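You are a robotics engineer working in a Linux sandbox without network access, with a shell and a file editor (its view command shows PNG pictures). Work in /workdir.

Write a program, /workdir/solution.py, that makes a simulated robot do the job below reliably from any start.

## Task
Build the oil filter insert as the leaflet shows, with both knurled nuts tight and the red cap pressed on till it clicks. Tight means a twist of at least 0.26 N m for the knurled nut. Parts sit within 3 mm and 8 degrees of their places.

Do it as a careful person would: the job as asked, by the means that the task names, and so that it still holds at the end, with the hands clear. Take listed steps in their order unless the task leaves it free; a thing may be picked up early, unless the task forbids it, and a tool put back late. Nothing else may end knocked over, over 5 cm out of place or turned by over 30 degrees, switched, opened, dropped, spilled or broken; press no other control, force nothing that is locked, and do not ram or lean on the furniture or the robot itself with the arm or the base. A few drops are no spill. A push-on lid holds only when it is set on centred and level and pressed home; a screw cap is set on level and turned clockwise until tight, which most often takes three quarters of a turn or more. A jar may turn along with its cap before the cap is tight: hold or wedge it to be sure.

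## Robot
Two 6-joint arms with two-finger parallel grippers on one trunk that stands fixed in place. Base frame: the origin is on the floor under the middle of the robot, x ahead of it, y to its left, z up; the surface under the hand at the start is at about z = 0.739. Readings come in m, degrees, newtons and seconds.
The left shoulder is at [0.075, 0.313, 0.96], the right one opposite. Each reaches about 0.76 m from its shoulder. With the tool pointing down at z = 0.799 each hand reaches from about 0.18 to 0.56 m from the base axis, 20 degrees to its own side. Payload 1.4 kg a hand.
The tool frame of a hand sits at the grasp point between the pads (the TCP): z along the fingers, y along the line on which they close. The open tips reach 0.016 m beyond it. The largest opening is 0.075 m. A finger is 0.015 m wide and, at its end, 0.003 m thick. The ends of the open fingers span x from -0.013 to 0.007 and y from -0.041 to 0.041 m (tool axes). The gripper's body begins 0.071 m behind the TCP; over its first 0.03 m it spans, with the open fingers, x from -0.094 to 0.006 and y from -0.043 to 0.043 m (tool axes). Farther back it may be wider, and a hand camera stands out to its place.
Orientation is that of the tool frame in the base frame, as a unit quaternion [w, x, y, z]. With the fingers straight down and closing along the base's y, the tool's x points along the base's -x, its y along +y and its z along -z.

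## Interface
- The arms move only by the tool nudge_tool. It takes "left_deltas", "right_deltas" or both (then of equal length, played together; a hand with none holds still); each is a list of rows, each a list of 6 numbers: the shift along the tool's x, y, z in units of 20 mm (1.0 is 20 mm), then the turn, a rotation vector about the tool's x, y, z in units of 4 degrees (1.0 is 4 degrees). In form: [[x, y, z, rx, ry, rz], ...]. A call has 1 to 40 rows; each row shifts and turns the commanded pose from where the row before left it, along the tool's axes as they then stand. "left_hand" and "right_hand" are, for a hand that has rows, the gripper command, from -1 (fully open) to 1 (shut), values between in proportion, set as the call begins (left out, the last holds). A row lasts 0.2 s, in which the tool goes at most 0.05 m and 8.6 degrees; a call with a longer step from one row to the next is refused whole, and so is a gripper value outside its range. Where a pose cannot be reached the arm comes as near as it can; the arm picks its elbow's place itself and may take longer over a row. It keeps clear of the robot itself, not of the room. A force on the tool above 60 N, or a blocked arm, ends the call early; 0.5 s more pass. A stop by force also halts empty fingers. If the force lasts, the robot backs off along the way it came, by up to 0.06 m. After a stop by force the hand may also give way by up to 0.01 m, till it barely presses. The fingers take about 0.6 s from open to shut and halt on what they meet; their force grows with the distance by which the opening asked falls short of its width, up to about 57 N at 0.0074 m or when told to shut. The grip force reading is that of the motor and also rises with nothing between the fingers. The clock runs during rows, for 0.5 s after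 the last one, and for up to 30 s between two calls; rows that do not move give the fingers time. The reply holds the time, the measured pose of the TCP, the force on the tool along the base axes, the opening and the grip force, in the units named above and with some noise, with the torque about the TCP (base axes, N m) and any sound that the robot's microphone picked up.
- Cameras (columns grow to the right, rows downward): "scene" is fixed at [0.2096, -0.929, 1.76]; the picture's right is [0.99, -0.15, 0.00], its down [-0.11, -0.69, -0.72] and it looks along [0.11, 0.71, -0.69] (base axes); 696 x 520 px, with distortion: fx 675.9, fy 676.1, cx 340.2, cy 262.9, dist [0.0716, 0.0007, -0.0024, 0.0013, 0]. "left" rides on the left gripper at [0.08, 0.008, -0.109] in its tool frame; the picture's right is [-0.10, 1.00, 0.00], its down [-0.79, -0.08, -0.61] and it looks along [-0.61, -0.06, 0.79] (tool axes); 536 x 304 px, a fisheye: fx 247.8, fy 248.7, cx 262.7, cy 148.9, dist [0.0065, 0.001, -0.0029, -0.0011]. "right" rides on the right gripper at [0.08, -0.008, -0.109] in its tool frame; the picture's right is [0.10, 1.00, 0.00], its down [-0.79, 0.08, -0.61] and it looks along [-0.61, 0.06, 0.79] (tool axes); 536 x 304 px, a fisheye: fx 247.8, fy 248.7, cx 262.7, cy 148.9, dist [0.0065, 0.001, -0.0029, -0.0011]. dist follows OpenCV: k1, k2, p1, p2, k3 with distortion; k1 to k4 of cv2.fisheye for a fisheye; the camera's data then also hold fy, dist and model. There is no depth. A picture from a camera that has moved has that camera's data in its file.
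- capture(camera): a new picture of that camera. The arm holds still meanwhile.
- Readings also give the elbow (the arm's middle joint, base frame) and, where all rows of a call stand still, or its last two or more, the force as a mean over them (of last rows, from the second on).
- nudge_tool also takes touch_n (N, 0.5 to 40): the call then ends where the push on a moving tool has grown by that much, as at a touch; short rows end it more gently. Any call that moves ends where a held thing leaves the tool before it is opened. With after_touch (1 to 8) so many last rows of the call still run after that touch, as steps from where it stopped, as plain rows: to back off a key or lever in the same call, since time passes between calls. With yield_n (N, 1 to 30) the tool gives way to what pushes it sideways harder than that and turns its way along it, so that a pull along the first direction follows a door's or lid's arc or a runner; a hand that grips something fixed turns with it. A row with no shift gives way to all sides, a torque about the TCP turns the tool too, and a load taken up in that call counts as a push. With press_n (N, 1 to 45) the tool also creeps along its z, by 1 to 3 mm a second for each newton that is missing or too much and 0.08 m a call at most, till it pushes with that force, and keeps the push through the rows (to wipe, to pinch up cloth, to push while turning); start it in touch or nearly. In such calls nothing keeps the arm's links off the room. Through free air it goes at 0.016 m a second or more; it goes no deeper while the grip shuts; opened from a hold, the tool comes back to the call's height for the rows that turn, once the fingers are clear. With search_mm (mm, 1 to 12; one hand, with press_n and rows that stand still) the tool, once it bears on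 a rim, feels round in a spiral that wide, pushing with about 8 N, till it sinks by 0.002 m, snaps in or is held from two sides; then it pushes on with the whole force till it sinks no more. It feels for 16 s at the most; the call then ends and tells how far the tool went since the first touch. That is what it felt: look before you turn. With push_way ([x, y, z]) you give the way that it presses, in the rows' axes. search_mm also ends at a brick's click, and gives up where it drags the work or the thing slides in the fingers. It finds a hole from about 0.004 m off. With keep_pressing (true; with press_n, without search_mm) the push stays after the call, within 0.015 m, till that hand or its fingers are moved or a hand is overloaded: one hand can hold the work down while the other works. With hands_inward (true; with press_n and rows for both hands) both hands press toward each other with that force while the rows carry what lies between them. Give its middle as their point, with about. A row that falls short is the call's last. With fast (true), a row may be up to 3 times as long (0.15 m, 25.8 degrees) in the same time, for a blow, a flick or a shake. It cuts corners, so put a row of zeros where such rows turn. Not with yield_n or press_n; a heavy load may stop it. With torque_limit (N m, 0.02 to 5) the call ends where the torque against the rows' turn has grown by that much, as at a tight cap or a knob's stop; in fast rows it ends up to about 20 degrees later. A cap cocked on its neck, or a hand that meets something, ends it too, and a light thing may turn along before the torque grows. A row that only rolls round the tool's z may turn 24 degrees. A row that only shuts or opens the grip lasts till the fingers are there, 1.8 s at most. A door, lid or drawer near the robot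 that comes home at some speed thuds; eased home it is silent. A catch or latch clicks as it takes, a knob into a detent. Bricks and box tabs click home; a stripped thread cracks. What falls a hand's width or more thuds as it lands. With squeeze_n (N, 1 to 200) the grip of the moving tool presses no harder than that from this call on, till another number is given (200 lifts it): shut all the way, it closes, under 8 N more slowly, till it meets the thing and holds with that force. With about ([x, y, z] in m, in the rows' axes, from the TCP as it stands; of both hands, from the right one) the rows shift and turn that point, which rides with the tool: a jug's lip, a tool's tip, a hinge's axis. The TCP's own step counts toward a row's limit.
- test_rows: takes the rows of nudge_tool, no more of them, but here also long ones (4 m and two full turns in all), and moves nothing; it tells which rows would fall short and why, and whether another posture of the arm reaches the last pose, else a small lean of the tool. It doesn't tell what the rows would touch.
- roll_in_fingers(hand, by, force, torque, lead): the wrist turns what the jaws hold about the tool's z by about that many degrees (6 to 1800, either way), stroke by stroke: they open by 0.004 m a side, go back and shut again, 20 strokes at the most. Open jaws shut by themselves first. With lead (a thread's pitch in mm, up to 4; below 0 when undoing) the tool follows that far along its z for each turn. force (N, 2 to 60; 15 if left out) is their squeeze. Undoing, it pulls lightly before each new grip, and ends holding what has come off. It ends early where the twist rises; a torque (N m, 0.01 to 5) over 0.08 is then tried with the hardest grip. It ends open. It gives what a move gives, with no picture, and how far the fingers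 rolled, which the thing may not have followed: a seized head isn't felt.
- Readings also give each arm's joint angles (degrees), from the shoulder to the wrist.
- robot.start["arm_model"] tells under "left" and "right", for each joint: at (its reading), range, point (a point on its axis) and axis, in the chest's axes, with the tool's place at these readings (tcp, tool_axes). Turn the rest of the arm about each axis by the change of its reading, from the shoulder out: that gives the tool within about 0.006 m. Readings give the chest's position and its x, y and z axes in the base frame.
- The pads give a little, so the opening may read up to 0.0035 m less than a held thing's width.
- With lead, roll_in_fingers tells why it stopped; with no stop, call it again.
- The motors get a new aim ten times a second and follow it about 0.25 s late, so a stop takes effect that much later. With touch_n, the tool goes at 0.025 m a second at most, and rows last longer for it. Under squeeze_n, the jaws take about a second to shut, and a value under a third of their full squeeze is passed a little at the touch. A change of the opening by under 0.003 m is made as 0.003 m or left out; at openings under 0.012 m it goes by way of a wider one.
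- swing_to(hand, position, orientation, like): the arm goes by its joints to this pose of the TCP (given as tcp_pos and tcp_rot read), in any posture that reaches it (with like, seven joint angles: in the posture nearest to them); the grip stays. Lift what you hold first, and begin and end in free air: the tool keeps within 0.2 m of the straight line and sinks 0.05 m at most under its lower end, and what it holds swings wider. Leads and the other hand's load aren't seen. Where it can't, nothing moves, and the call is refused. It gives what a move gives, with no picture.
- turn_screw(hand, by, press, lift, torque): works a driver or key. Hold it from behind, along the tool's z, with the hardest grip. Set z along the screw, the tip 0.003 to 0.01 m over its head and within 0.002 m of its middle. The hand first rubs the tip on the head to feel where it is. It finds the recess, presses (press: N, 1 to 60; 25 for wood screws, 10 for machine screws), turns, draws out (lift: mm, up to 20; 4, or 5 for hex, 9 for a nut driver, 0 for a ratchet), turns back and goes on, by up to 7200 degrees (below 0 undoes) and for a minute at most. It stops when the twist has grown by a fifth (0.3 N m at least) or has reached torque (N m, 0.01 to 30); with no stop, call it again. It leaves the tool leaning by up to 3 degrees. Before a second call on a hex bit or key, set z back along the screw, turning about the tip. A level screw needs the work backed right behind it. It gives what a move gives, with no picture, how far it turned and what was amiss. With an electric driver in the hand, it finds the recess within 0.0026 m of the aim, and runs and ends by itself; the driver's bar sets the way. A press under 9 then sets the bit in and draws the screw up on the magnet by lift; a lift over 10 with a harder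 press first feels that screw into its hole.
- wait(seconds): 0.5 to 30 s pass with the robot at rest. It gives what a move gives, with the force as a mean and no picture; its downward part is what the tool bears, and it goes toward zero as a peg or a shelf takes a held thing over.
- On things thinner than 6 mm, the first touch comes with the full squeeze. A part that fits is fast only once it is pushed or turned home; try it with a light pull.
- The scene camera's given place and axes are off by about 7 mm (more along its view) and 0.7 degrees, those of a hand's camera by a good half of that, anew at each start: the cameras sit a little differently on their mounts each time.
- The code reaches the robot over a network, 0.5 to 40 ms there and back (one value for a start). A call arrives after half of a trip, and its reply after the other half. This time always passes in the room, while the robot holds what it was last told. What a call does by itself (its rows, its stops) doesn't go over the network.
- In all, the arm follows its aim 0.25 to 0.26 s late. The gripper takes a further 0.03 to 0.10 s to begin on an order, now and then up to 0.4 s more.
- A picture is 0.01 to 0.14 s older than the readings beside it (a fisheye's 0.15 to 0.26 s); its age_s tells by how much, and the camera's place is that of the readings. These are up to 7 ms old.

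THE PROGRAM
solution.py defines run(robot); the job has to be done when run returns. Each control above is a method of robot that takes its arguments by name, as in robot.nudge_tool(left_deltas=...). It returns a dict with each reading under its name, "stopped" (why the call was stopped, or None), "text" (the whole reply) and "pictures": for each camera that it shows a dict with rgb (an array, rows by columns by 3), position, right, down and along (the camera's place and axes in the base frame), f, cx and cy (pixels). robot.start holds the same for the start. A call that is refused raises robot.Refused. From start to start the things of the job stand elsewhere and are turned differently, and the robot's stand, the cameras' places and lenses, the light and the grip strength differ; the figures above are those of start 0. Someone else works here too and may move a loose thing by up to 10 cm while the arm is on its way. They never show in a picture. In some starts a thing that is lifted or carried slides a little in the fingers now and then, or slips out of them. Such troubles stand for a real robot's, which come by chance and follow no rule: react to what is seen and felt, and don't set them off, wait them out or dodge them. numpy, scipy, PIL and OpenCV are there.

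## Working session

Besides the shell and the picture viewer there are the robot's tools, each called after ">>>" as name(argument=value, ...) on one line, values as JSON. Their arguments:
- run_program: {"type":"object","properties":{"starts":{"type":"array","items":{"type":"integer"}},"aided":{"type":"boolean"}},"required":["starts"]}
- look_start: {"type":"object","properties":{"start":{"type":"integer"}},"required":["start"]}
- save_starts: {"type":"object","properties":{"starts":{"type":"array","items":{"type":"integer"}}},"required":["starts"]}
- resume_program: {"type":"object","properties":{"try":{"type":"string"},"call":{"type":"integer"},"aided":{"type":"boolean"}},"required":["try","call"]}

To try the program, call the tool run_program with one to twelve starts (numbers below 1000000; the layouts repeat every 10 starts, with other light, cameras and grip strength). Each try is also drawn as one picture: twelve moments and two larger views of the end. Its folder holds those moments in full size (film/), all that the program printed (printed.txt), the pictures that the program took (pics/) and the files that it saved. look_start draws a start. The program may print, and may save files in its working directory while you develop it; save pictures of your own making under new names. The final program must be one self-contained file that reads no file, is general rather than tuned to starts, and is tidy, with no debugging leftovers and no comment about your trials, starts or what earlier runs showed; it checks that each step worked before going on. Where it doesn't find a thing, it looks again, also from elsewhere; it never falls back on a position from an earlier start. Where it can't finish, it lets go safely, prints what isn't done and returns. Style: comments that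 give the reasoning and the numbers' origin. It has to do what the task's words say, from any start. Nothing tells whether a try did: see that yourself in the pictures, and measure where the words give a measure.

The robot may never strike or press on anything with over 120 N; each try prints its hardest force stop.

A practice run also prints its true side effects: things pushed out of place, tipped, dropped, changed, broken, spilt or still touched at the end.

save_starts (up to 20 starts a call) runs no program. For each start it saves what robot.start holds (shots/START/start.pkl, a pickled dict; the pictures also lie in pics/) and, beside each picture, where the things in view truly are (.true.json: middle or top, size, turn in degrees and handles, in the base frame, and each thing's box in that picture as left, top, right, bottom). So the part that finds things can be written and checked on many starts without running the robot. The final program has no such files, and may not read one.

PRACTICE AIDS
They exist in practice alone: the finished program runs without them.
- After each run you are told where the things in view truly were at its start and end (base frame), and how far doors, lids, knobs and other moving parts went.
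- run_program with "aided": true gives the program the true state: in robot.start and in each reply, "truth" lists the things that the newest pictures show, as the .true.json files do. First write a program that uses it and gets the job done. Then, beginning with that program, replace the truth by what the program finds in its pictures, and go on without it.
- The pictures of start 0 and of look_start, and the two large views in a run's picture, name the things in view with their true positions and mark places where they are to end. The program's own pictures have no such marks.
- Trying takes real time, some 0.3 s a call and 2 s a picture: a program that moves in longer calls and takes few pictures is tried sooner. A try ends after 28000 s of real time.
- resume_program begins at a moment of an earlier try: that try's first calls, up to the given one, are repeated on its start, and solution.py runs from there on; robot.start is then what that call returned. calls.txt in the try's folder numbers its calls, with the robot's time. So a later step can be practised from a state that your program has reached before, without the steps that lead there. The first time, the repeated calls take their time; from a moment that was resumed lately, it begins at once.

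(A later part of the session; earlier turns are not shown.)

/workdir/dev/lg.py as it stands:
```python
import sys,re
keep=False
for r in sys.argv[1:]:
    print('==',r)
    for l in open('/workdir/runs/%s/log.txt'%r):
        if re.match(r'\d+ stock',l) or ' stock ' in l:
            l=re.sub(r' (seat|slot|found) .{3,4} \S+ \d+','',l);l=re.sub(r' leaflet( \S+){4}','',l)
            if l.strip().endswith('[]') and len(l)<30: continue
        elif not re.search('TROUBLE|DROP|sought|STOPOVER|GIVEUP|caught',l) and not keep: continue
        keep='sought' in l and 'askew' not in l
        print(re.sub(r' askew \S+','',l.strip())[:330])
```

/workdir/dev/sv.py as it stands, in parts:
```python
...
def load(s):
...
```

>>> run_program(starts=[82,83,84,85,86,87,88,89,90,91], aided=true)

```text
start 82: the program ran to its end; ended at 2030 s after 1032 calls; force stops 0; side effects: none; picture: runs/087_start82/film.png
truly, at the start (base frame, m): filter candle middle [0.449, 0.291, 0.804], turned -92.0 degrees; filter candle middle [0.505, 0.288, 0.804], turned -92.0 degrees; filter candle middle [0.447, 0.235, 0.804], turned -92.0 degrees; filter candle middle [0.503, 0.232, 0.804], turned -92.0 degrees; filter candle middle [0.492, -0.105, 0.804], turned -83.0 degrees; filter candle middle [0.548, -0.098, 0.804], turned -83.0 degrees; filter candle middle [0.5, -0.161, 0.804], turned -83.0 degrees; filter candle middle [0.555, -0.154, 0.804], turned -83.0 degrees; distance tube middle [0.525, 0.481, 0.815], turned -101.0 degrees; distance tube middle [0.504, 0.367, 0.815], turned -101.0 degrees; bronze bush middle [0.426, 0.449, 0.747], turned -129.0 degrees; drive shaft middle [0.514, 0.424, 0.819], turned -101.0 degrees; top plate middle [0.529, -0.278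, 0.744], turned -88.0 degrees; gear wheel middle [0.393, -0.076, 0.74], turned 79.0 degrees; retaining cap middle [0.583, 0.219, 0.74], turned 79.0 degrees; knurled nut middle [0.527, -0.04, 0.741], turned 82.0 degrees
truly, at the end (base frame, m): filter candle middle [0.527, 0.116, 0.82], turned -79.0 degrees; filter candle middle [0.529, 0.019, 0.82], turned -119.0 degrees; filter candle middle [0.507, 0.048, 0.82], turned -129.0 degrees; filter candle middle [0.597, 0.117, 0.82], turned -110.0 degrees; filter candle middle [0.62, 0.088, 0.82], turned -84.0 degrees; filter candle middle [0.621, 0.051, 0.82], turned -65.0 degrees; filter candle middle [0.506, 0.085, 0.82], turned -53.0 degrees; filter candle middle [0.6, 0.02, 0.82], turned -68.0 degrees; distance tube middle [0.565, 0.008, 0.823], turned -135.0 degrees; distance tube middle [0.562, 0.128, 0.823], turned -170.0 degrees; top plate middle [0.563, 0.068, 0.884], turned -89.0 degrees; gear wheel middle [0.562, 0.068, 0.903], turned 91.0 degrees; retaining cap middle [0.563, 0.068, 0.918], turned 65.0 degrees; knurled nut middle [0.565, 0.008, 0.887], turned 27.0 degrees; knurled nut middle [0.562, 0.128, 0.887], turned -51.0 degrees; red hydraulic hose middle [0.445, -0.408, 0.738]
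The oil filter insert is built.

start 83: the program ran to its end; ended at 1671 s after 777 calls; force stops 0; side effects: none; picture: runs/087_start83/film.png
truly, at the start (base frame, m): filter candle middle [0.373, 0.377, 0.802], turned -79.0 degrees; filter candle middle [0.428, 0.388, 0.802], turned -79.0 degrees; filter candle middle [0.384, 0.322, 0.802], turned -79.0 degrees; filter candle middle [0.439, 0.333, 0.802], turned -79.0 degrees; filter candle middle [0.471, -0.008, 0.802], turned -88.0 degrees; filter candle middle [0.527, -0.006, 0.802], turned -88.0 degrees; filter candle middle [0.474, -0.064, 0.802], turned -88.0 degrees; filter candle middle [0.53, -0.062, 0.802], turned -88.0 degrees; distance tube middle [0.377, 0.578, 0.813], turned -94.0 degrees; distance tube middle [0.368, 0.463, 0.813], turned -94.0 degrees; bronze bush middle [0.527, 0.344, 0.745], turned 39.0 degrees; drive shaft middle [0.372, 0.52, 0.817], turned -94.0 degrees; top plate middle [0.593, -0.191, 0.742], turned 13.0 degrees; gear wheel middle [0.355, -0.099, 0.738], turned -98.0 degrees; retaining cap middle [0.247, 0.508, 0.738], turned -43.0 degrees; knurled nut middle [0.426, -0.25, 0.739], turned -118.0 degrees
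truly, at the end (base frame, m): filter candle middle [0.528, 0.127, 0.818], turned -91.0 degrees; filter candle middle [0.502, 0.193, 0.818], turned -131.0 degrees; filter candle middle [0.509, 0.096, 0.818], turned -106.0 degrees; filter candle middle [0.526, 0.164, 0.818], turned -101.0 degrees; filter candle middle [0.432, 0.188, 0.818], turned -56.0 degrees; filter candle middle [0.415, 0.12, 0.818], turned -121.0 degrees; filter candle middle [0.438, 0.091, 0.818], turned -81.0 degrees; filter candle middle [0.411, 0.156, 0.818], turned -61.0 degrees; distance tube middle [0.475, 0.081, 0.821], turned -151.0 degrees; bronze bush middle [0.469, 0.141, 0.768], turned -10.0 degrees; top plate middle [0.47, 0.141, 0.882], turned 94.0 degrees; gear wheel middle [0.469, 0.141, 0.9], turned -89.0 degrees; retaining cap middle [0.469, 0.141, 0.916], turned -139.0 degrees; knurled nut middle [0.474, 0.082, 0.885], turned -86.0 degrees; knurled nut middle [0.466, 0.202, 0.885], turned 66.0 degrees; shaft holder middle [0.372, 0.52, 0.759], turned -94.0 degrees
The oil filter insert is built.

start 84: the program ran to its end; ended at 1707 s after 777 calls; force stops 0; side effects: none; picture: runs/087_start84/film.png
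truly, at the start (base frame, m): filter candle middle [0.325, 0.239, 0.807], turned -107.0 degrees; filter candle middle [0.378, 0.223, 0.807], turned -107.0 degrees; filter candle middle [0.308, 0.186, 0.807], turned -107.0 degrees; filter candle middle [0.362, 0.169, 0.807], turned -107.0 degrees; filter candle middle [0.452, -0.162, 0.807], turned -92.0 degrees; filter candle middle [0.508, -0.164, 0.807], turned -92.0 degrees; filter candle middle [0.45, -0.218, 0.807], turned -92.0 degrees; filter candle middle [0.506, -0.22, 0.807], turned -92.0 degrees; distance tube middle [0.415, 0.426, 0.818], turned -75.0 degrees; distance tube middle [0.444, 0.314, 0.818], turned -75.0 degrees; bronze bush middle [0.561, 0.118, 0.75], turned -82.0 degrees; drive shaft middle [0.43, 0.37, 0.822], turned -75.0 degrees; top plate middle [0.439, -0.354, 0.747], turned -99.0 degrees; gear wheel middle [0.305, -0.095, 0.743], turned -133.0 degrees; retaining cap middle [0.326, 0.014, 0.743], turned -164.0 degrees; knurled nut middle [0.303, -0.349, 0.744], turned 39.0 degrees
truly, at the end (base frame, m): filter candle middle [0.515, 0.042, 0.823], turned -139.0 degrees; filter candle middle [0.535, 0.009, 0.823], turned -154.0 degrees; filter candle middle [0.438, -0.051, 0.823], turned -99.0 degrees; filter candle middle [0.445, 0.047, 0.823], turned -84.0 degrees; filter candle middle [0.418, -0.019, 0.823], turned -105.0 degrees; filter candle middle [0.508, -0.056, 0.823], turned -79.0 degrees; filter candle middle [0.421, 0.018, 0.823], turned -69.0 degrees; filter candle middle [0.532, -0.027, 0.823], turned -34.0 degrees; distance tube middle [0.482, 0.055, 0.826], turned -105.0 degrees; distance tube middle [0.472, -0.065, 0.826], turned -108.0 degrees; bronze bush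 middle [0.477, -0.004, 0.773], turned -109.0 degrees; drive shaft middle [0.477, -0.004, 0.842], turned 111.0 degrees; top plate middle [0.476, -0.005, 0.887], turned -94.0 degrees; gear wheel middle [0.477, -0.005, 0.906], turned -158.0 degrees; retaining cap middle [0.476, -0.005, 0.921], turned 179.0 degrees; knurled nut middle [0.473, -0.064, 0.89], turned 111.0 degrees
The oil filter insert is built.

start 85: the program ran to its end; ended at 2581 s after 1211 calls; force stops 1, the hardest at 80 N; side effects: none; picture: runs/087_start85/film.png
truly, at the start (base frame, m): filter candle middle [0.449, 0.222, 0.809], turned -86.0 degrees; filter candle middle [0.504, 0.227, 0.809], turned -86.0 degrees; filter candle middle [0.453, 0.167, 0.809], turned -86.0 degrees; filter candle middle [0.509, 0.171, 0.809], turned -86.0 degrees; filter candle middle [0.376, -0.137, 0.809], turned -101.0 degrees; filter candle middle [0.431, -0.148, 0.809], turned -101.0 degrees; filter candle middle [0.365, -0.192, 0.809], turned -101.0 degrees; filter candle middle [0.42, -0.203, 0.809], turned -101.0 degrees; distance tube middle [0.472, 0.423, 0.819], turned -123.0 degrees; distance tube middle [0.408, 0.326, 0.819], turned -123.0 degrees; bronze bush middle [0.608, 0.251, 0.752], turned -173.0 degrees; drive shaft middle [0.44, 0.374, 0.823], turned -123.0 degrees; top plate middle [0.529, -0.34, 0.748], turned 98.0 degrees; gear wheel middle [0.367, 0.057, 0.744], turned 125.0 degrees; retaining cap middle [0.385, 0.173, 0.745], turned -123.0 degrees; knurled nut middle [0.578, 0.191, 0.745], turned 106.0 degrees
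truly, at the end (base frame, m): filter candle middle [0.598, 0.032, 0.825], turned -114.0 degrees; filter candle middle [0.578, 0.063, 0.825], turned -99.0 degrees; filter candle middle [0.596, -0.005, 0.825], turned -93.0 degrees; filter candle middle [0.508, 0.068, 0.825], turned -69.0 degrees; filter candle middle [0.502, -0.029, 0.825], turned -133.0 degrees; filter candle middle [0.482, 0.002, 0.825], turned -93.0 degrees; filter candle middle [0.572, -0.034, 0.825], turned -94.0 degrees; filter candle middle [0.484, 0.039, 0.825], turned -74.0 degrees; distance tube middle [0.536, -0.044, 0.827], turned -170.0 degrees; distance tube middle [0.543, 0.076, 0.827], turned 171.0 degrees; bronze bush middle [0.54, 0.017, 0.775], turned 130.0 degrees; drive shaft middle [0.54, 0.017, 0.843], turned -163.0 degrees; top plate middle [0.54, 0.017, 0.888], turned 86.0 degrees; gear wheel middle [0.539, 0.017, 0.907], turned 109.0 degrees; retaining cap middle [0.543, 0.018, 0.925], turned -116.0 degrees; knurled nut middle [0.543, 0.077, 0.891], turned 75.0 degrees
Looking again, since the bush is not where it should be.
Looking again, since the shaft is not where it should be.
Found a stray bush.
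Found a stray shaft.
Looking again, since the gear is held so that it cannot be set in.
Looking again, since the right arm was stopped in row 6 (right hand): the force on the tool passed its limit at 80 N (the readings are from after the stop); the commanded pose is now the measured one.
The oil filter insert is built.

start 86: the program ran to its end; ended at 1800 s after 858 calls; force stops 0; side effects: none; picture: runs/087_start86/film.png
truly, at the start (base frame, m): filter candle middle [0.467, 0.229, 0.809], turned -103.0 degrees; filter candle middle [0.521, 0.216, 0.809], turned -103.0 degrees; filter candle middle [0.454, 0.174, 0.809], turned -103.0 degrees; filter candle middle [0.509, 0.162, 0.809], turned -103.0 degrees; filter candle middle [0.424, -0.158, 0.809], turned -87.0 degrees; filter candle middle [0.48, -0.155, 0.809], turned -87.0 degrees; filter candle middle [0.427, -0.214, 0.809], turned -87.0 degrees; filter candle middle [0.482, -0.211, 0.809], turned -87.0 degrees; distance tube middle [0.567, 0.418, 0.82], turned -94.0 degrees; distance tube middle [0.559, 0.302, 0.82], turned -94.0 degrees; bronze bush middle [0.383, 0.063, 0.752], turned -48.0 degrees; drive shaft middle [0.563, 0.36, 0.824], turned -94.0 degrees; top plate middle [0.616, -0.35, 0.748], turned 3.0 degrees; gear wheel middle [0.385, -0.041, 0.744], turned -11.0 degrees; retaining cap middle [0.467, 0.347, 0.745], turned -15.0 degrees; knurled nut middle [0.456, 0.099, 0.745], turned 171.0 degrees
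truly, at the end (base frame, m): filter candle middle [0.514, 0.008, 0.825], turned -123.0 degrees; filter candle middle [0.628, 0.003, 0.825], turned -131.0 degrees; filter candle middle [0.536, 0.037, 0.825], turned -82.0 degrees; filter candle middle [0.513, -0.029, 0.825], turned -97.0 degrees; filter candle middle [0.608, 0.034, 0.825], turned -61.0 degrees; filter candle middle [0.627, -0.034, 0.825], turned -67.0 degrees; filter candle middle [0.534, -0.059, 0.825], turned -102.0 degrees; filter candle middle [0.604, -0.063, 0.825], turned -72.0 degrees; distance tube middle [0.573, 0.047, 0.828], turned -170.0 degrees; distance tube middle [0.569, -0.073, 0.828], turned -116.0 degrees; bronze bush middle [0.571, -0.012, 0.775], turned -74.0 degrees; top plate middle [0.57, -0.013, 0.889], turned 87.0 degrees; gear wheel middle [0.57, -0.013, 0.907], turned -1.0 degrees; retaining cap middle [0.571, -0.013, 0.922], turned -50.0 degrees; knurled nut middle [0.573, 0.047, 0.892], turned 147.0 degrees; knurled nut middle [0.569, -0.073, 0.892], turned -96.0 degrees
The oil filter insert is built.

start 87: the program ran to its end; ended at 1679 s after 806 calls; force stops 0; side effects: none; picture: runs/087_start87/film.png
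truly, at the start (base frame, m): filter candle middle [0.372, 0.3, 0.815], turned -92.0 degrees; filter candle middle [0.428, 0.298, 0.815], turned -92.0 degrees; filter candle middle [0.37, 0.244, 0.815], turned -92.0 degrees; filter candle middle [0.426, 0.242, 0.815], turned -92.0 degrees; filter candle middle [0.489, -0.063, 0.815], turned -73.0 degrees; filter candle middle [0.543, -0.047, 0.815], turned -73.0 degrees; filter candle middle [0.506, -0.117, 0.815], turned -73.0 degrees; filter candle middle [0.56, -0.1, 0.815], turned -73.0 degrees; distance tube middle [0.535, 0.511, 0.825], turned -84.0 degrees; distance tube middle [0.547, 0.396, 0.825], turned -84.0 degrees; bronze bush middle [0.33, 0.011, 0.758], turned 0.0 degrees; drive shaft middle [0.541, 0.454, 0.83], turned -84.0 degrees; top plate middle [0.496, -0.264, 0.754], turned 108.0 degrees; gear wheel middle [0.347, -0.24, 0.75], turned 151.0 degrees; retaining cap middle [0.577, 0.26, 0.751], turned 59.0 degrees; knurled nut middle [0.427, -0.043, 0.751], turned 101.0 degrees
truly, at the end (base frame, m): filter candle middle [0.579, 0.118, 0.831], turned -133.0 degrees; filter candle middle [0.564, 0.049, 0.831], turned -74.0 degrees; filter candle middle [0.553, 0.145, 0.831], turned -104.0 degrees; filter candle middle [0.483, 0.138, 0.831], turned -59.0 degrees; filter candle middle [0.583, 0.081, 0.831], turned -59.0 degrees; filter candle middle [0.494, 0.041, 0.831], turned -74.0 degrees; filter candle middle [0.465, 0.106, 0.831], turned -49.0 degrees; filter candle middle [0.469, 0.069, 0.831], turned -54.0 degrees; distance tube middle [0.529, 0.033, 0.833], turned -125.0 degrees; distance tube middle [0.518, 0.153, 0.833], turned -89.0 degrees; top plate middle [0.523, 0.094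, 0.895], turned 96.0 degrees; gear wheel middle [0.523, 0.095, 0.913], turned 170.0 degrees; retaining cap middle [0.523, 0.094, 0.928], turned 39.0 degrees; knurled nut middle [0.53, 0.034, 0.898], turned 100.0 degrees; knurled nut middle [0.517, 0.153, 0.898], turned 136.0 degrees; red hydraulic hose middle [0.466, -0.416, 0.749]
The oil filter insert is built.

start 88: the program ran to its end; ended at 1748 s after 808 calls; force stops 0; side effects: none; picture: runs/087_start88/film.png
truly, at the start (base frame, m): filter candle middle [0.413, 0.223, 0.81], turned -73.0 degrees; filter candle middle [0.467, 0.239, 0.81], turned -73.0 degrees; filter candle middle [0.429, 0.169, 0.81], turned -73.0 degrees; filter candle middle [0.483, 0.185, 0.81], turned -73.0 degrees; filter candle middle [0.418, -0.134, 0.81], turned -87.0 degrees; filter candle middle [0.473, -0.13, 0.81], turned -87.0 degrees; filter candle middle [0.421, -0.189, 0.81], turned -87.0 degrees; filter candle middle [0.477, -0.186, 0.81], turned -87.0 degrees; distance tube middle [0.525, 0.437, 0.821], turned -58.0 degrees; distance tube middle [0.587, 0.338, 0.821], turned -58.0 degrees; bronze bush middle [0.427, 0.379, 0.753], turned 179.0 degrees; drive shaft middle [0.556, 0.388, 0.825], turned -58.0 degrees; top plate middle [0.53, -0.344, 0.749], turned -73.0 degrees; gear wheel middle [0.339, -0.216, 0.745], turned 96.0 degrees; retaining cap middle [0.321, 0.046, 0.746], turned 51.0 degrees; knurled nut middle [0.345, -0.008, 0.746], turned 63.0 degrees
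truly, at the end (base frame, m): filter candle middle [0.472, -0.045, 0.826], turned -94.0 degrees; filter candle middle [0.548, 0.048, 0.826], turned -92.0 degrees; filter candle middle [0.452, -0.013, 0.826], turned -114.0 degrees; filter candle middle [0.478, 0.052, 0.826], turned -54.0 degrees; filter candle middle [0.567, 0.017, 0.826], turned -88.0 degrees; filter candle middle [0.566, -0.019, 0.826], turned -44.0 degrees; filter candle middle [0.454, 0.024, 0.826], turned -60.0 degrees; filter candle middle [0.543, -0.048, 0.826], turned -67.0 degrees; distance tube middle [0.513, 0.061, 0.829], turned -132.0 degrees; top plate middle [0.509, 0.002, 0.89], turned -93.0 degrees; gear wheel middle [0.508, 0.002, 0.908], turned 88.0 degrees; retaining cap middle [0.509, 0.002, 0.923], turned 56.0 degrees; knurled nut middle [0.507, -0.058, 0.893], turned 47.0 degrees; knurled nut middle [0.513, 0.062, 0.893], turned -179.0 degrees; red hydraulic hose middle [0.397, -0.519, 0.744]; clamping nut middle [0.466, 0.517, 0.746], turned -93.0 degrees
The oil filter insert is built.

start 89: the program ran to its end; ended at 1766 s after 822 calls; force stops 0; side effects: none; picture: runs/087_start89/film.png
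truly, at the start (base frame, m): filter candle middle [0.502, 0.186, 0.812], turned -86.0 degrees; filter candle middle [0.558, 0.19, 0.812], turned -86.0 degrees; filter candle middle [0.506, 0.13, 0.812], turned -86.0 degrees; filter candle middle [0.562, 0.134, 0.812], turned -86.0 degrees; filter candle middle [0.382, -0.18, 0.812], turned -78.0 degrees; filter candle middle [0.437, -0.168, 0.812], turned -78.0 degrees; filter candle middle [0.394, -0.235, 0.812], turned -78.0 degrees; filter candle middle [0.448, -0.223, 0.812], turned -78.0 degrees; distance tube middle [0.493, 0.395, 0.823], turned -54.0 degrees; distance tube middle [0.561, 0.302, 0.823], turned -54.0 degrees; bronze bush middle [0.394, 0.274, 0.755], turned -54.0 degrees; drive shaft middle [0.527, 0.348, 0.827], turned -54.0 degrees; top plate middle [0.648, -0.341, 0.751], turned -169.0 degrees; gear wheel middle [0.503, -0.373, 0.747], turned -107.0 degrees; retaining cap middle [0.446, -0.061, 0.748], turned -177.0 degrees; knurled nut middle [0.482, 0.067, 0.748], turned -161.0 degrees
truly, at the end (base frame, m): filter candle middle [0.592, 0.01, 0.828], turned -90.0 degrees; filter candle middle [0.503, -0.028, 0.828], turned -105.0 degrees; filter candle middle [0.53, -0.093, 0.828], turned -105.0 degrees; filter candle middle [0.506, -0.065, 0.828], turned -140.0 degrees; filter candle middle [0.6, -0.087, 0.828], turned -75.0 degrees; filter candle middle [0.616, -0.018, 0.828], turned -60.0 degrees; filter candle middle [0.521, 0.003, 0.828], turned -54.0 degrees; filter candle middle [0.619, -0.055, 0.828], turned -45.0 degrees; distance tube middle [0.567, -0.102, 0.831], turned -76.0 degrees; distance tube middle [0.555, 0.018, 0.831], turned -111.0 degrees; bronze bush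 middle [0.56, -0.042, 0.778], turned -69.0 degrees; drive shaft middle [0.561, -0.042, 0.847], turned -85.0 degrees; top plate middle [0.561, -0.042, 0.892], turned -86.0 degrees; gear wheel middle [0.56, -0.043, 0.91], turned -85.0 degrees; retaining cap middle [0.561, -0.042, 0.925], turned -163.0 degrees; knurled nut middle [0.566, -0.101, 0.895], turned 153.0 degrees
The oil filter insert is built.

start 90: the program ran to its end; ended at 1828 s after 845 calls; force stops 0; side effects: none; picture: runs/087_start90/film.png
truly, at the start (base frame, m): filter candle middle [0.41, 0.287, 0.811], turned -86.0 degrees; filter candle middle [0.465, 0.291, 0.811], turned -86.0 degrees; filter candle middle [0.414, 0.231, 0.811], turned -86.0 degrees; filter candle middle [0.47, 0.235, 0.811], turned -86.0 degrees; filter candle middle [0.38, -0.123, 0.811], turned -89.0 degrees; filter candle middle [0.436, -0.122, 0.811], turned -89.0 degrees; filter candle middle [0.381, -0.179, 0.811], turned -89.0 degrees; filter candle middle [0.437, -0.178, 0.811], turned -89.0 degrees; distance tube middle [0.312, 0.464, 0.821], turned -84.0 degrees; distance tube middle [0.324, 0.348, 0.821], turned -84.0 degrees; bronze bush middle [0.312, 0.239, 0.754], turned -147.0 degrees; drive shaft middle [0.318, 0.406, 0.826], turned -84.0 degrees; top plate middle [0.48, -0.3, 0.75], turned -93.0 degrees; gear wheel middle [0.312, 0.013, 0.746], turned 176.0 degrees; retaining cap middle [0.409, 0.397, 0.747], turned -70.0 degrees; knurled nut middle [0.315, -0.076, 0.747], turned -8.0 degrees
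truly, at the end (base frame, m): filter candle middle [0.506, 0.102, 0.827], turned -117.0 degrees; filter candle middle [0.435, 0.097, 0.827], turned -70.0 degrees; filter candle middle [0.53, 0.074, 0.827], turned -124.0 degrees; filter candle middle [0.442, 0.0, 0.827], turned -99.0 degrees; filter candle middle [0.532, 0.037, 0.827], turned -75.0 degrees; filter candle middle [0.416, 0.066, 0.827], turned -61.0 degrees; filter candle middle [0.418, 0.029, 0.827], turned -86.0 degrees; filter candle middle [0.513, 0.005, 0.827], turned -73.0 degrees; distance tube middle [0.47, 0.111, 0.829], turned -149.0 degrees; distance tube middle [0.479, -0.009, 0.829], turned -68.0 degrees; bronze bush middle [0.473, 0.051, 0.777], turned -156.0 degrees; top plate middle [0.474, 0.051, 0.891], turned -86.0 degrees; gear wheel middle [0.472, 0.051, 0.909], turned -177.0 degrees; retaining cap middle [0.473, 0.051, 0.924], turned -120.0 degrees; knurled nut middle [0.469, 0.111, 0.894], turned 21.0 degrees; knurled nut middle [0.478, -0.009, 0.894], turned 159.0 degrees
Looking again, since the tube slipped out of the fingers.
The oil filter insert is built.

start 91: the program ran to its end; ended at 3533 s after 1573 calls; force stops 0; side effects: none; picture: runs/087_start91/film.png
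truly, at the start (base frame, m): filter candle middle [0.487, 0.209, 0.806], turned -94.0 degrees; filter candle middle [0.543, 0.205, 0.806], turned -94.0 degrees; filter candle middle [0.484, 0.153, 0.806], turned -94.0 degrees; filter candle middle [0.54, 0.149, 0.806], turned -94.0 degrees; filter candle middle [0.498, -0.122, 0.806], turned -103.0 degrees; filter candle middle [0.552, -0.135, 0.806], turned -103.0 degrees; filter candle middle [0.485, -0.177, 0.806], turned -103.0 degrees; filter candle middle [0.54, -0.19, 0.806], turned -103.0 degrees; distance tube middle [0.491, 0.444, 0.816], turned -116.0 degrees; distance tube middle [0.439, 0.34, 0.816], turned -116.0 degrees; bronze bush middle [0.631, 0.158, 0.749], turned -132.0 degrees; drive shaft middle [0.465, 0.392, 0.82], turned -116.0 degrees; top plate middle [0.524, -0.329, 0.745], turned -96.0 degrees; gear wheel middle [0.376, -0.211, 0.741], turned -92.0 degrees; retaining cap middle [0.686, 0.289, 0.742], turned 158.0 degrees; knurled nut middle [0.408, 0.106, 0.742], turned -160.0 degrees
truly, at the end (base frame, m): filter candle middle [0.555, 0.05, 0.822], turned -82.0 degrees; filter candle middle [0.529, -0.015, 0.822], turned -119.0 degrees; filter candle middle [0.531, 0.022, 0.822], turned -110.0 degrees; filter candle middle [0.626, 0.046, 0.822], turned -104.0 degrees; filter candle middle [0.548, -0.046, 0.822], turned -130.0 degrees; filter candle middle [0.642, -0.023, 0.822], turned -89.0 degrees; filter candle middle [0.645, 0.015, 0.822], turned -94.0 degrees; filter candle middle [0.619, -0.051, 0.822], turned -89.0 degrees; distance tube middle [0.583, -0.06, 0.824], turned -164.0 degrees; distance tube middle [0.59, 0.06, 0.824], turned 179.0 degrees; bronze bush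 middle [0.587, 0.001, 0.772], turned -54.0 degrees; drive shaft middle [0.587, 0.0, 0.841], turned -30.0 degrees; top plate middle [0.586, 0.0, 0.885], turned -94.0 degrees; gear wheel middle [0.55, -0.026, 0.907], turned -32.0 degrees; retaining cap middle [0.686, 0.289, 0.742], turned 158.0 degrees; knurled nut middle [0.583, -0.06, 0.888], turned 154.0 degrees
Looking again, since the gear is not where it should be.
Found a stray gear.
Looking again, since no hand can bring a gear to its place.
Looking again, since no loose gear is to be seen.
Found a stray gear.
Looking again, since the gear is not where it should be.
Looking again, since no loose gear is to be seen.
Looking again, since no loose gear is to be seen.
Found a stray gear.
call limit
```

```bash
cd /workdir/dev; python3 t92.py 087; for s in 85 91; do grep -E "^[0-9]+ (gear|cap|shaft)" ../runs/087_start$s/log.txt | cut -c1-420; done; python3 t106.py 087
```

```text
087/82 
087/83 
087/84 493(+343)t38 b140 s134 dz0/0; 745(+595)g17 b9 s4 dz1/3; 771(+621)r2 b17 s2 dz0/0
087/85 298(+83)d0 b138 s14 dz17/-97
087/86 
087/87 510(+357)t38 b25 s14 dz0/0
087/88 
087/89 
087/90 
087/91 802(+649)g0 b63 s155 dz0/0 open
200 shaft l 40/92  seen 0.7,0.5,-0.4 87 at 0.7,-0.2,0.0 grip -0.6,-0.3,-0.4 80  grip -0.1,-0.1,0.1 85 B hover -0.4,-1.0,30.0 end -0.6,-1.8,-0.5 seen 4.7,2.5,0.3 27 TROUBLE 224 the shaft is not where it should be
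357 shaft r 65/122  seen -0.2,1.1,-0.8 69 at 1.1,-0.2,-0.1 grip -0.5,-0.6,0.8 89  grip 0.4,0.1,-0.9 88  grip 1.2,0.1,-2.9 89  hover 0.4,-0.5,30.2 end 0.7,-1.0,0.0 seen 1.2,0.7,-0.7 75
1009 gear r 35/8  seen -0.0,1.4,0.0 94 at -0.3,-0.5,-1.2 grip -0.2,0.2,-0.1 90  grip 0.1,0.0,-0.1 89  grip -0.1,-0.0,0.2 86  square -0.6,-0.0,0.6 41 60 TROUBLE 1028 the gear is held so that it cannot be set in
1097 gear r 35/8  seen 0.8,-1.1,-1.0 94 at -0.0,-0.0,-1.0 grip -0.3,0.1,0.8 89  grip 0.0,-0.0,-0.0 88  grip -0.3,-0.0,0.5 90  square -0.1,0.0,-0.0 -3 56 grip -0.2,0.0,0.2 89  square -1.0,0.6,0.0 16 56 grip 0.1,-0.1,-0.1 88  square 1.0,-0.6,-0.3 -12 62 hover -0.2,0.4,18.9 end 0.6,1.2,-0.5 seen -0.1,0.4,-0.4 86
1135 cap r 35/8  seen 0.1,-0.4,-0.0 93 at 0.6,1.6,1.8 grip -0.4,0.1,-0.0 84  grip -0.3,0.0,0.4 89  hover -0.5,0.2,12.4 end 1.1,0.7,0.8 22 -0.7,-0.1,-2.0 snap TROUBLE 1158 the right arm was stopped in row 6 (right hand): the force on the tool passed its limit at 80 N (the readings are from after the stop); the commanded pose is now the measured one
138 shaft l 40/92  seen 0.4,-0.1,0.0 83 at 0.8,-0.4,0.2 grip -0.1,0.4,-0.9 79  grip -0.1,-0.1,0.2 74 B hover -2.6,1.4,26.6 caught 1.4,-0.1,21.7 end -0.8,1.5,-0.2 seen -0.2,0.1,-0.7 78
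780 gear r 45/8  seen 1.4,0.8,-0.4 90 at 0.8,0.4,1.2 grip 0.5,0.4,-0.3 82  grip 0.1,-0.0,-0.2 77  square -1.9,-0.3,0.3 -1 73 hover -0.9,0.6,13.3 end -0.1,0.0,-1.0 seen 1.2,0.8,0.1 29 TROUBLE 805 the gear is not where it should be
087/84 745 5 [ -5.   1. -25.] gear 16 cap -178 b9 s4 dz 2   None
087/84 746 4 [0. 0. 0.] gear 4 cap -178 b56 s2 dz -0 -0.6800000000000002  None
087/84 771 4 [ 0. -3.  1.] gear 0 cap 2 b17 s2 dz -0   None
087/84 772 6 [11. -8. 28.] gear 0 cap 0 b80 s21 dz -0   None
087/85 1158 6 [14.  9. 39.] gear 0 cap 0 b166 s21 dz 0  row 6  80
087/91 802 4 [0. 0. 0.] gear 0 cap -176 b63 s155 dz 0 -0.6666666666666667  None
```

```bash
cd /workdir/dev; cat > t110.py <<'E'
"""RUN lo hi names..: compact motion + truth"""
import pickle,sys,numpy as np
from scipy.spatial.transform import Rotation
run=sys.argv[1];lo,hi=map(int,sys.argv[2:4]);t0=0;f=lambda v:','.join('%.0f'%x for x in v);print('==',run)
for n,k,a,r in pickle.load(open('../runs/%s/log.pkl'%run,'rb')):
    if k=='capture': continue
    for h in('left','right'):
        if lo<=n<=hi and h+'_deltas' in a:
            rows=np.array(a[h+'_deltas']);w,*x=r[h+'_tcp_rot'];R=Rotation.from_quat([*x,w]).as_matrix()
            print(n,len(rows),'%.1fs'%(r['clock']-t0),'cmd',f(R@rows[:,:3].sum(0)*20),'w%.0f'%(r[h+'_width']*1e3),*['%s %s/%.0f'%(m[0],f(np.array(t['centre'])*1e3%100),t['yaw']) for m in sys.argv[4:] for t in r.get('truth',()) if m in t['name'] and 'holder' not in t['name']],(r['stopped'] or '')[:18],r.get('heard') or '')
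    t0=r['clock']
E
python3 t110.py 087_start85 217 222 bush shaft; python3 t110.py 087_start85 1153 1161 bush shaft gear cap; python3 t110.py 087_start91 800 803 bush shaft gear; python3 t110.py 087_start84 492 494 bush shaft plate;  python3 t110.py 087_start87 509 511 bush shaft plate; tail -3 ../runs/087_start85/log.txt | cut -c1-300; ls ../runs/087_start85/film | tail -4
```

```text
== 087_start85
217 4 1.4s cmd 0,1,-2 w17 b 40,16,75/169 s 40,17,75/177  
218 4 1.3s cmd -1,-2,-2 w17 b 40,16,75/169 s 40,17,73/177  
219 5 1.6s cmd -2,-3,-13 w17 b 40,16,75/169 s 40,16,62/177  
220 5 1.5s cmd -10,6,-33 w17 b 40,16,75/169 s 40,16,44/177  
221 4 1.6s cmd 0,0,0 w27  
222 10 2.5s cmd -34,15,39 w27  
== 087_start85
1153 4 1.3s cmd 0,-0,-2 w17 b 40,17,75/-64 s 40,17,43/-142 g 40,17,7/128 c 39,17,35/-148  
1154 5 1.6s cmd -0,1,-13 w17 b 40,17,75/-64 s 40,17,44/-142 g 40,17,7/128 c 41,18,23/-148  
1155 7 1.9s cmd -16,-10,-37 w17 b 40,17,75/-64 s 40,17,44/-142 g 40,17,7/128 c 40,17,22/-147  snap
1156 18 4.2s cmd -4,-3,2 w17 b 40,17,75/-64 s 40,17,44/-142 g 39,17,7/128 c 40,17,22/-148  
1157 4 1.3s cmd -2,4,-2 w17 b 40,17,75/-64 s 40,17,44/-142 g 40,18,7/128 c 40,17,22/-148  
1158 6 1.6s cmd 14,9,39 w17 b 40,17,75/130 s 40,17,44/-163 g 39,17,7/109 c 42,18,37/-134 stopped in row 6 ( pop
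1159 4 1.6s cmd 0,0,0 w27 b 40,17,75/130 s 40,17,43/-163 g 39,17,7/109 c 43,18,25/-116  
1160 9 2.3s cmd -24,-13,32 w27 b 40,17,75/130 s 40,17,43/-163 g 39,17,7/109 c 43,18,25/-116  
1161 31 6.8s cmd -477,-308,95 w27 b 40,17,75/130 s 40,17,43/-163 g 39,17,7/109 c 43,18,25/-116  
== 087_start91
800 4 1.3s cmd 2,-3,-1 w52 b 86,0,72/-117 s 86,0,41/176 g 84,1,17/-95  
801 5 1.5s cmd -6,-6,-30 w52 b 86,0,72/-117 s 86,0,41/175 g 86,0,4/-95  
802 4 1.5s cmd 0,0,0 w62 b 87,1,72/-54 s 87,0,41/-30 g 50,74,7/-32  
803 9 2.4s cmd -3,4,46 w62 b 87,1,72/-54 s 87,0,41/-30 g 50,74,7/-32  
== 087_start84
492 4 1.3s cmd 1,-3,-2 w35 b 76,95,73/-97 s 76,95,42/-94 p 76,96,24/-94  
493 5 1.6s cmd -11,-6,-53 w35 b 77,95,73/123 s 76,95,42/132 p 76,95,87/-94  
494 4 1.5s cmd 0,0,0 w45 b 77,95,73/123 s 76,95,42/132 p 76,95,87/-94  
== 087_start87
509 4 1.3s cmd -0,1,-2 w35 b 23,93,81/40 s 22,93,50/-84 p 23,95,33/96  
510 5 1.5s cmd -14,-11,-64 w35 b 23,94,81/65 s 23,94,50/-98 p 23,94,95/96  
511 4 1.5s cmd 0,0,0 w45 b 23,94,81/65 s 23,94,50/-98 p 23,94,95/96  
1097 gear r 35/8  seen 0.8,-1.1,-1.0 94 at -0.0,-0.0,-1.0 grip -0.3,0.1,0.8 89  grip 0.0,-0.0,-0.0 88  grip -0.3,-0.0,0.5 90  square -0.1,0.0,-0.0 -3 56 grip -0.2,0.0,0.2 89  square -1.0,0.6,0.0 16 56 grip 0.1,-0.1,-0.1 88  square 1.0,-0.6,-0.3 -12 62 hover -0.2,0.4,18.9 end 0.6,1.2,-0.5 seen -0.1,0
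1135 cap r 35/8  seen 0.1,-0.4,-0.0 93 at 0.6,1.6,1.8 grip -0.4,0.1,-0.0 84  grip -0.3,0.0,0.4 89  hover -0.5,0.2,12.4 end 1.1,0.7,0.8 22 -0.7,-0.1,-2.0 snap TROUBLE 1158 the right arm was stopped in row 6 (right hand): the force on the tool passed its limit at 80 N (the readings are from after the 
1210 stock 16 seat cap 1.6,1.0,-0.2 54 seat nut -0.4,-0.1,0.9 86 seat nut -0.2,0.1,0.7 84 found cand -130.3,-195.3,-0.5 97 found cand -71.4,176.7,-0.6 94 found shaf -121.8,351.8,0.6 98 lacking []
08_1358s.png
09_1780s.png
10_2196s.png
11_2581s.png
```

```bash
cd /workdir/dev; python3 lg.py 087_start91 | tail -n +3 | cut -c1-250; cat show.py; python3 t106.py 033 049 056 058 059; ls ../runs/087_start91/*.pkl | tail -22 | xargs -n1 basename | tr '\n' ' '
```

```text
192 candl r 50/112  seen -0.4,1.2,-0.1 80 at -0.9,-0.4,0.0 grip -0.7,-0.4,1.0 78 B grip -0.0,0.0,0.1 74 B grip 0.7,0.2,-0.8 85  hover 0.1,1.3,19.7 caught 1.2,1.0,12.7 end -0.5,0.3,0.7 seen -1.2,-0.3,-0.4 80
223 candl l 45/98  seen -0.8,0.1,-0.0 83 at 0.9,-0.8,1.1 grip -0.2,0.3,-0.4 82 B grip -0.2,-0.4,0.2 80  hover -0.5,0.9,19.9 caught 0.7,0.6,13.2 end 0.5,1.2,0.1 seen -0.3,1.0,0.2 74
277 candl l 30/78  seen -0.4,-0.4,0.3 81 at -0.7,-0.7,0.8 grip -0.4,-0.0,-0.2 71 B grip 0.8,-0.4,1.9 68 B hover 1.2,-0.9,21.2 caught 1.7,-1.1,15.9 end -0.4,-0.3,0.3 seen 0.3,-0.0,0.1 64
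780 gear r 45/8  seen 1.4,0.8,-0.4 90 at 0.8,0.4,1.2 grip 0.5,0.4,-0.3 82  grip 0.1,-0.0,-0.2 77  square -1.9,-0.3,0.3 -1 73 hover -0.9,0.6,13.3 end -0.1,0.0,-1.0 seen 1.2,0.8,0.1 29 TROUBLE 805 the gear is not where it should be
855 stock 16 lacking ['gear']
sought gear 103.2,-458.6,8.8 39 40  sought gear 96.9,-454.9,-1.0 4 32  sought gear -49.3,-24.0,140.6 37 35 934 stock 32 lacking ['gear']
sought gear 128.9,-434.3,3.5 25 38  sought gear 241.1,151.4,22.2 19 65  TROUBLE 953 no hand can bring a gear to its place
1002 stock 16 lacking ['gear']
sought gear 87.1,-448.1,4.4 4 34  sought gear -43.6,-142.6,69.2 22 47  sought gear -47.9,-32.5,151.8 2 28 1079 stock 32 lacking ['gear']
sought gear -66.9,-193.3,26.7 20 31  sought gear -7.2,-25.9,138.6 90 46  sought gear -185.3,299.7,-4.5 26 29  TROUBLE 1107 no loose gear is to be seen
1156 stock 16 lacking ['gear']
sought gear -182.7,289.2,10.7 0 18  sought gear -104.8,160.5,48.9 5 50 1175 gear l 45/8  seen -8.6,-7.3,0.2 40 TROUBLE 1178 the gear is not where it should be
1227 stock 16 lacking ['gear']
sought gear -171.2,294.5,34.4 42 20  sought gear -88.1,-206.7,26.4 28 17  sought gear -104.7,189.2,37.3 2 21 1307 stock 32 lacking ['gear']
sought gear -111.1,147.5,-2.1 31 29  sought gear -193.1,274.7,34.9 36 18  sought gear 101.3,-440.8,-0.4 38 49  TROUBLE 1338 no loose gear is to be seen
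1388 stock 16 lacking ['gear']
sought gear 88.2,-453.3,4.5 4 36  sought gear -149.6,436.9,41.3 1 18  sought gear -91.8,-184.6,19.5 31 29 1467 stock 32 lacking ['gear']
sought gear 81.2,-452.4,6.9 9 37  sought gear -110.4,462.2,54.5 3 23  sought gear -209.8,402.3,7.4 2 20  TROUBLE 1495 no loose gear is to be seen
1544 stock 16 lacking ['gear']
sought gear 112.7,-460.6,4.6 0 35  sought gear -167.2,311.4,43.7 5 34  sought gear -92.6,23.6,1.1 70 68 LIMIT
"""show.py run n1 n2 ... : shots with overlays"""
from sv import *
import sys
d=ck.load('../runs/%s/shots.pkl'%sys.argv[1],vars(lib));ims=[];L=[]
if len(sys.argv)<3: print([s['n'] for s in d['shots']])
for s in d['shots']:
    if str(s['n']) in sys.argv[2:]:
        v=s['view'];v.T=s['T0'];TH=s['things']
        out=[sh.outline(v,T,np.vstack([a.columns(shifted(b,-2*MM*EZ),MM) for a,b in TH if b is not T and not (sh is BASE and a is BASE_FOOT)])) for sh,T in TH]
        im=cv2.resize(((v.picture['rgb'][...,::-1]/255.)**.7*255).astype(np.uint8),None,fx=1.8,fy=1.8,interpolation=cv2.INTER_CUBIC)
        for u in (v.pixels(np.vstack(out)[:,:3])+.5)*1.8-.5: cv2.circle(im,tuple((u*8).round().astype(int).tolist()),5,(0,255,0),-1,cv2.LINE_AA,3)
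        ims.append(im);L.append(s['n'])
        if os.environ.get('TR'): print(s['n'],[(t['name'],t['centre'],t.get('yaw'),{k:x for k,x in t.items() if k not in('name','centre','yaw','box','size')}) for t in s['truth'] or [] if any(k in t['name'] for k in os.environ['TR'].split(','))])
if ims: mont(ims,'../tmp/m.png',2,labels=L)
033/30 801 9 [ 0. -0. -3.] gear 10 cap -178 b7 s64 dz -0   None
033/33 815 6 [-3.  1. -6.] gear 14 cap -178 b2 s23 dz 0   None
033/33 816 4 [5. 0. 4.] gear 14 cap -178 b123 s145 dz -0   None
033/33 827 6 [-3.  1. -6.] gear 12 cap -178 b74 s96 dz -0   None
033/37 838 5 [ -7.   3. -11.] gear -0 cap -178 b31 s1 dz -0   None
033/37 880 6 [-4.  2. -9.] gear -0 cap 0 b19 s5 dz 8  row 5  60
049/44 792 22 [-6.  5.  3.] gear 0 cap 0 b0 s37 dz -0  row 11 114
049/44 800 12 [-119.  -76.    5.] gear 0 cap 2 b18 s0 dz -0   None
056/52 1111 32 [-18.   8.   8.] gear 0 cap 2 b6 s15 dz 0  row 13 None
056/52 1199 32 [-18.   9.   7.] gear 0 cap 2 b37 s10 dz -0  row 13 None
056/54 1213 32 [-14. -10.   8.] gear 0 cap 2 b31 s14 dz -0  row 13 None
056/59 800 34 [-16.  12.   4.] gear -0 cap 2 b2 s57 dz -0  row 14 None
058/70 1256 4 [0. 0. 0.] gear -0 cap -0 b97 s34 dz -0 0.2799999999999999  None
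059/73 573 5 [ -8.  -9. -23.] gear -162 cap -178 b9 s6 dz -0   None
059/73 782 40 [-5.  4.  2.] gear -162 cap -178 b139 s145 dz -0  row 18 None
059/81 521 5 [-12.  -7. -24.] gear -162 cap -176 b132 s40 dz 2   None
059/81 522 4 [-3.  0.  5.] gear -162 cap -176 b163 s61 dz 490  row 1  870
ck780.pkl ck953.pkl log.pkl st1002.pkl st1079.pkl st109.pkl st1156.pkl st1227.pkl st1307.pkl st1388.pkl st1467.pkl st1544.pkl st491.pkl st855.pkl st934.pkl tr1107.pkl tr1178.pkl tr1338.pkl tr1495.pkl tr442.pkl tr805.pkl tr953.pkl 
```

```bash
cd /workdir/dev; cat sv.py ck.py cases.py t75.py; python3 show.py 087_start91 | tail -c 900
```

```text
import os;os.environ['OMP_NUM_THREADS']='1'
import lib,time,pickle
from lib import *
from mont import mont
np.set_printoptions(precision=2,suppress=True,linewidth=200)
SC=np.r_[[1e3]*3,[1/DEG]*3]
def load(s):
    d=pickle.load(open(f'/workdir/runs/009_start{s}/survey.pkl','rb'))
    V=[View(*v) for v in d['views']];M=[]
    for m in d['models']:
        a=ArmModel.__new__(ArmModel);a.__dict__=m;M.append(a)
    F=[np.array([.06,.3,.96]),np.array([.06,-.3,.96])];a,b=M[0].stand[:3,3],M[1].stand[:3,3]
    yaw=np.arctan2(*(a-b)[[1,0]])-np.pi/2;W=upright((a+b)/2,yaw)@pose(-(F[0]+F[1])/2)
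    if os.path.exists('/workdir/tmp/W.pkl'): W=pickle.load(open('/workdir/tmp/W.pkl','rb'))[s];yaw=yaw_of(W)
    tr=[(t['name'],point(W,t['centre']),t.get('yaw',0)*DEG+yaw) for t in d['truth']]
    return V,M,W,tr,d
def draw(v,outline,s=3,box=None,col=(0,255,0),gam=1):
    uv=v.pixels(outline[:,:3]);c=uv.mean(0) if len(uv) else v.size/2
    w,h=box if box else (int(np.ptp(uv[:,0]))+24,int(np.ptp(uv[:,1]))+24)
    A=np.array([[s,0,(w/2-c[0])*s],[0,s,(h/2-c[1])*s]])
    im=cv2.warpAffine(((v.picture['rgb'][...,::-1]/255.)**gam*255).astype(np.uint8),A,(int(w*s),int(h*s)),flags=cv2.INTER_CUBIC)
    for u in uv@A[:,:2].T+A[:,2]: cv2.circle(im,tuple((u*8).round().astype(int).tolist()),6,col,-1,cv2.LINE_AA,3)
    return im
def side(v,c,w,lo,hi,s=4,axis=EZ,gam=.7,marks=True):
    """picture laid on the upright plane through c facing the camera; s px per mm"""
    x=unit(np.cross(c-v.eye,axis));us=np.arange(-w,w,1/s)*MM;zs=np.arange(hi,lo,-1/s)*MM
    P=c+us[None,:,None]*x+zs[:,None,None]*axis
    im=cv2.remap(((v.picture['rgb'][...,::-1]/255.)**gam*255).astype(np.uint8),v.pixels(P).astype(np.float32),None,cv2.INTER_CUBIC)
    for z in range(int(np.ceil(lo/10))*10,int(hi),10):
        y=int((hi-z)*s);cv2.line(im,(0,y),(8,y),(0,255,255));cv2.putText(im,str(z),(9,y+4),0,.35,(0,255,255))
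    e=v.eye-c-axis*(lo+hi)/2e3;cv2.putText(im,'d%d e%d'%(norm(e)*1e3,np.arcsin(e@axis/norm(e))/DEG),(40,12),0,.4,(255,255,0));return im
import ck
def bench(s,cls=None,path=None):
    cls=cls or Bench;b=cls.__new__(cls);b.__dict__=ck.load(path or f'/workdir/tmp/ck{s}.pkl',vars(lib));return b
def world_of(SH):
    P=[t['centre'] for x in SH[len(SH)//3:] for t in x['truth'] or [] if 'filter c' in t['name'] and not t.get('tilt')]
    B=[t['centre'] for x in SH[6:] for t in x['truth'] or [] if 'bronze bush' in t['name']];c=np.median(B,0)
    P=np.unique(P,axis=0);P=P[abs(norm((P-c)[:,:2],axis=1)-.06)<.003];P=P[abs(P[:,2]-c[2]-.05)<.002];a=np.arctan2(*(P-c)[:,[1,0]].T)
    yaw=np.angle(np.exp(10j*(a-np.pi/2)).mean())/10;k=np.round((a-np.pi/2-yaw)/(36*DEG)).astype(int)%10
    o=(P[:,:2]-STATIONS[k]@turn(2,yaw)[:2,:2].T).mean(0);return inv(upright([*o,P[:,2].mean()-.0875],yaw))
"""checkpoints: pickle the job without robot; classes and shapes by name"""
import pickle,io
def dump(obj,path,G):
    names={id(v):k for k,v in G.items() if (isinstance(v,type) and v.__module__==G['Thing'].__module__) or isinstance(v,G['Shape'])}
    class P(pickle.Pickler):
        def persistent_id(s,o):
            if id(o) in names: return names[id(o)]
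            if type(o).__name__ in('Rec','Fake'): return '@robot'
        def reducer_override(s,o):
            if isinstance(o,G['View']): return (G['View'],(o.picture,o.T,o.blockers))
            return NotImplemented
    f=open(path,'wb') if isinstance(path,str) else path;P(f,4).dump(obj);f.flush()
def load(path,G,robot=None):
    class U(pickle.Unpickler):
        def persistent_load(s,k): return robot if k=='@robot' else G[k]
    import os
    if path.endswith('shots.pkl') and not os.path.exists(path):
        f=open(path[:-3]+'bin','rb');S=[]
        try:
            while 1: S.append(U(f).load())
        except EOFError: pass
        L=path.replace('shots','log');return dict(shots=S,log=pickle.load(open(L,'rb')) if os.path.exists(L) else [])
    return U(open(path,'rb')).load()
from sv import *
lib.note=lib.say=lambda *a,**k:0
NAMES=dict(shaft=SHAFT,bush=BUSH,candle=CANDLE,tube=TUBE,nut=NUT,cap=CAP,wheel=GEAR,plate=PLATE)
CASES=[('033_start34',471),('033_start35',739),('033_start36',507),('033_start39',255),('049_start41',402),('049_start46',171),('049_start49',216),('055_start46',173),('055_start46',277)]+[('056_start%d'%s,n) for s,ns in {50:(279,626),52:(202,508,1164),53:(173,272,508,1002),54:(1059,),55:(173,390),56:(173,),57:(173,276),58:(173,667),59:(852,)}.items() for n in ns]
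def case(run,s):
    """bench after take_stock, and the truly stray things (shape, middle, tilt, yaw)"""
    import glob
    s=min((int(f.split('/st')[-1][:-4]) for f in glob.glob('../runs/%s/st*.pkl'%run)),key=lambda n:abs(n-s))
    f='../tmp/case_%s_%d.pkl'%(run,s)
    if os.path.exists(f):
        b=Job.__new__(Job);b.__dict__,odd=ck.load(f,vars(lib));return b,odd
    b=bench(0,Job,'../runs/%s/st%d.pkl'%(run,s));log=pickle.load(open('../runs/%s/log.pkl'%run,'rb'));b.tried=[]
    F=[a.foot for a in b.arms];A,B=(a.model.stand[:3,3] for a in b.arms)
    W=upright((A+B)/2,np.arctan2(*(A-B)[[1,0]])-np.pi/2)@pose(-(F[0]+F[1])/2)
    b.take_stock(b.to_do()[0].shape)
    tr={(t['name'].split()[-1],tuple(t['centre']),t.get('yaw'),t.get('tilt') or 0) for n,k,a,r in log if s-45<=n<=s for t in r.get('truth') or [] if t['name'].split()[-1] in NAMES and t['centre'][2]>.6 and 'clamping' not in t['name'] and 'cooler' not in t['name']}
    tr=[(NAMES[n],point(W,c),tilt,yaw) for n,c,yaw,tilt in sorted(tr)]
    d=lambda x:min([t.middle-x[1] for t in b.things if t.shape is x[0]]+[EZ],key=norm)
    off=np.median([d(x) for x in tr if norm(d(x))<.012],0)
    odd=[]
    for x in tr:
        if b.lacking(x[0])>0 and norm(d(x)-off)>.006 and abs(x[1][1])<.6 and not any(o[0] is x[0] and norm(o[1]-x[1]-off)<.01 for o in odd): odd.append((x[0],x[1]+off,*x[2:]))
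    ck.dump((b.__dict__,odd),f,vars(lib));return b,odd
def crops(b,c,size,n=2,outline=None):
    cols=b.columns();V=sorted(b.views,key=lambda v:norm(v.eye-c)-v.sees(c[None]+5*MM*EZ,cols)[0]-v.framed(v.pixels(c),25))[:n];ims=[]
    for v in V:
        u=v.pixels(c);s=200/(size*v.focus[0]/norm(v.eye-c));A=np.array([[s,0,100-u[0]*s],[0,s,100-u[1]*s]])
        im=cv2.warpAffine(((v.picture['rgb'][...,::-1]/255.)**.8*255).astype(np.uint8),A,(200,200),flags=cv2.INTER_CUBIC)
        if outline:
            for p in v.pixels(outline(v)[:,:3])@A[:,:2].T+A[:,2]: cv2.circle(im,tuple((p*8).round().astype(int).tolist()),4,(0,255,0),-1,cv2.LINE_AA,3)
        ims.append(im[::-1,::-1].copy())
    return ims
if __name__=='__main__':
    ims=[];L=[]
    for k,(run,s) in enumerate(CASES):
        b,odd=case(run,s);print(k,run[-2:],s,[(x[0].name,(x[1]*1e3).round().astype(int).tolist(),x[2]) for x in odd])
        for x in odd: ims+=crops(b,x[1],1.3*max(x[0].height,2*x[0].radius)+.05);L+=['%d %s'%(k,x[0].name),'']
    mont(ims,'../tmp/m.png',10,labels=L)
from stray import *
for run,s in CASES:
    b,odd=case(run,s);b.take_stock(b.to_do()[0].shape)
    for shape,c,tilt in odd:
        t0=time.time();posts=np.vstack([t.shape.posts(t.T) for t in b.standing()])
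        S=Search(b.views,*WORK_AREA,posts,b.fences,b.columns());t1=time.time();P=S.poses(shape,b.rng);sc=S.scores(shape,P,.5)
        M=point(P,shape.height/2*EZ);keep=[]
        for k in range(len(P)):
            if all(norm(M[k]-M[j])>shape.height/4+.015 for j in keep): keep.append(k)
        print(run[-2:],shape.name,tilt,*['%.2f@%.0f/%.0f'%(sc[k],norm(M[k]-c)*1e3,lean_of(P[k])/DEG) for k in keep[:4]],'%.1f %.1fs'%(t1-t0,time.time()-t1))
import resource;print(resource.getrusage(0).ru_maxrss/1e3)
1104, 1107, 1110, 1113, 1116, 1119, 1122, 1125, 1128, 1131, 1135, 1138, 1141, 1144, 1147, 1150, 1153, 1156, 1160, 1163, 1166, 1169, 1172, 1175, 1178, 1181, 1184, 1187, 1190, 1193, 1196, 1199, 1202, 1206, 1209, 1212, 1215, 1218, 1221, 1224, 1227, 1231, 1234, 1237, 1241, 1244, 1247, 1251, 1254, 1258, 1261, 1264, 1267, 1270, 1273, 1276, 1279, 1282, 1286, 1289, 1292, 1295, 1298, 1301, 1304, 1307, 1311, 1314, 1318, 1321, 1324, 1327, 1331, 1334, 1338, 1342, 1345, 1348, 1351, 1354, 1357, 1360, 1363, 1367, 1370, 1373, 1376, 1379, 1382, 1385, 1388, 1391, 1394, 1397, 1401, 1404, 1407, 1411, 1414, 1417, 1421, 1424, 1427, 1430, 1433, 1436, 1439, 1442, 1446, 1449, 1452, 1455, 1458, 1461, 1464, 1467, 1470, 1473, 1476, 1480, 1483, 1486, 1489, 1492, 1495, 1498, 1501, 1504, 1507, 1510, 1513, 1516, 1519, 1523, 1526, 1529, 1532, 1535, 1538, 1541, 1544, 1547, 1550, 1554, 1558, 1561, 1564, 1567, 1570, 1573]
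```

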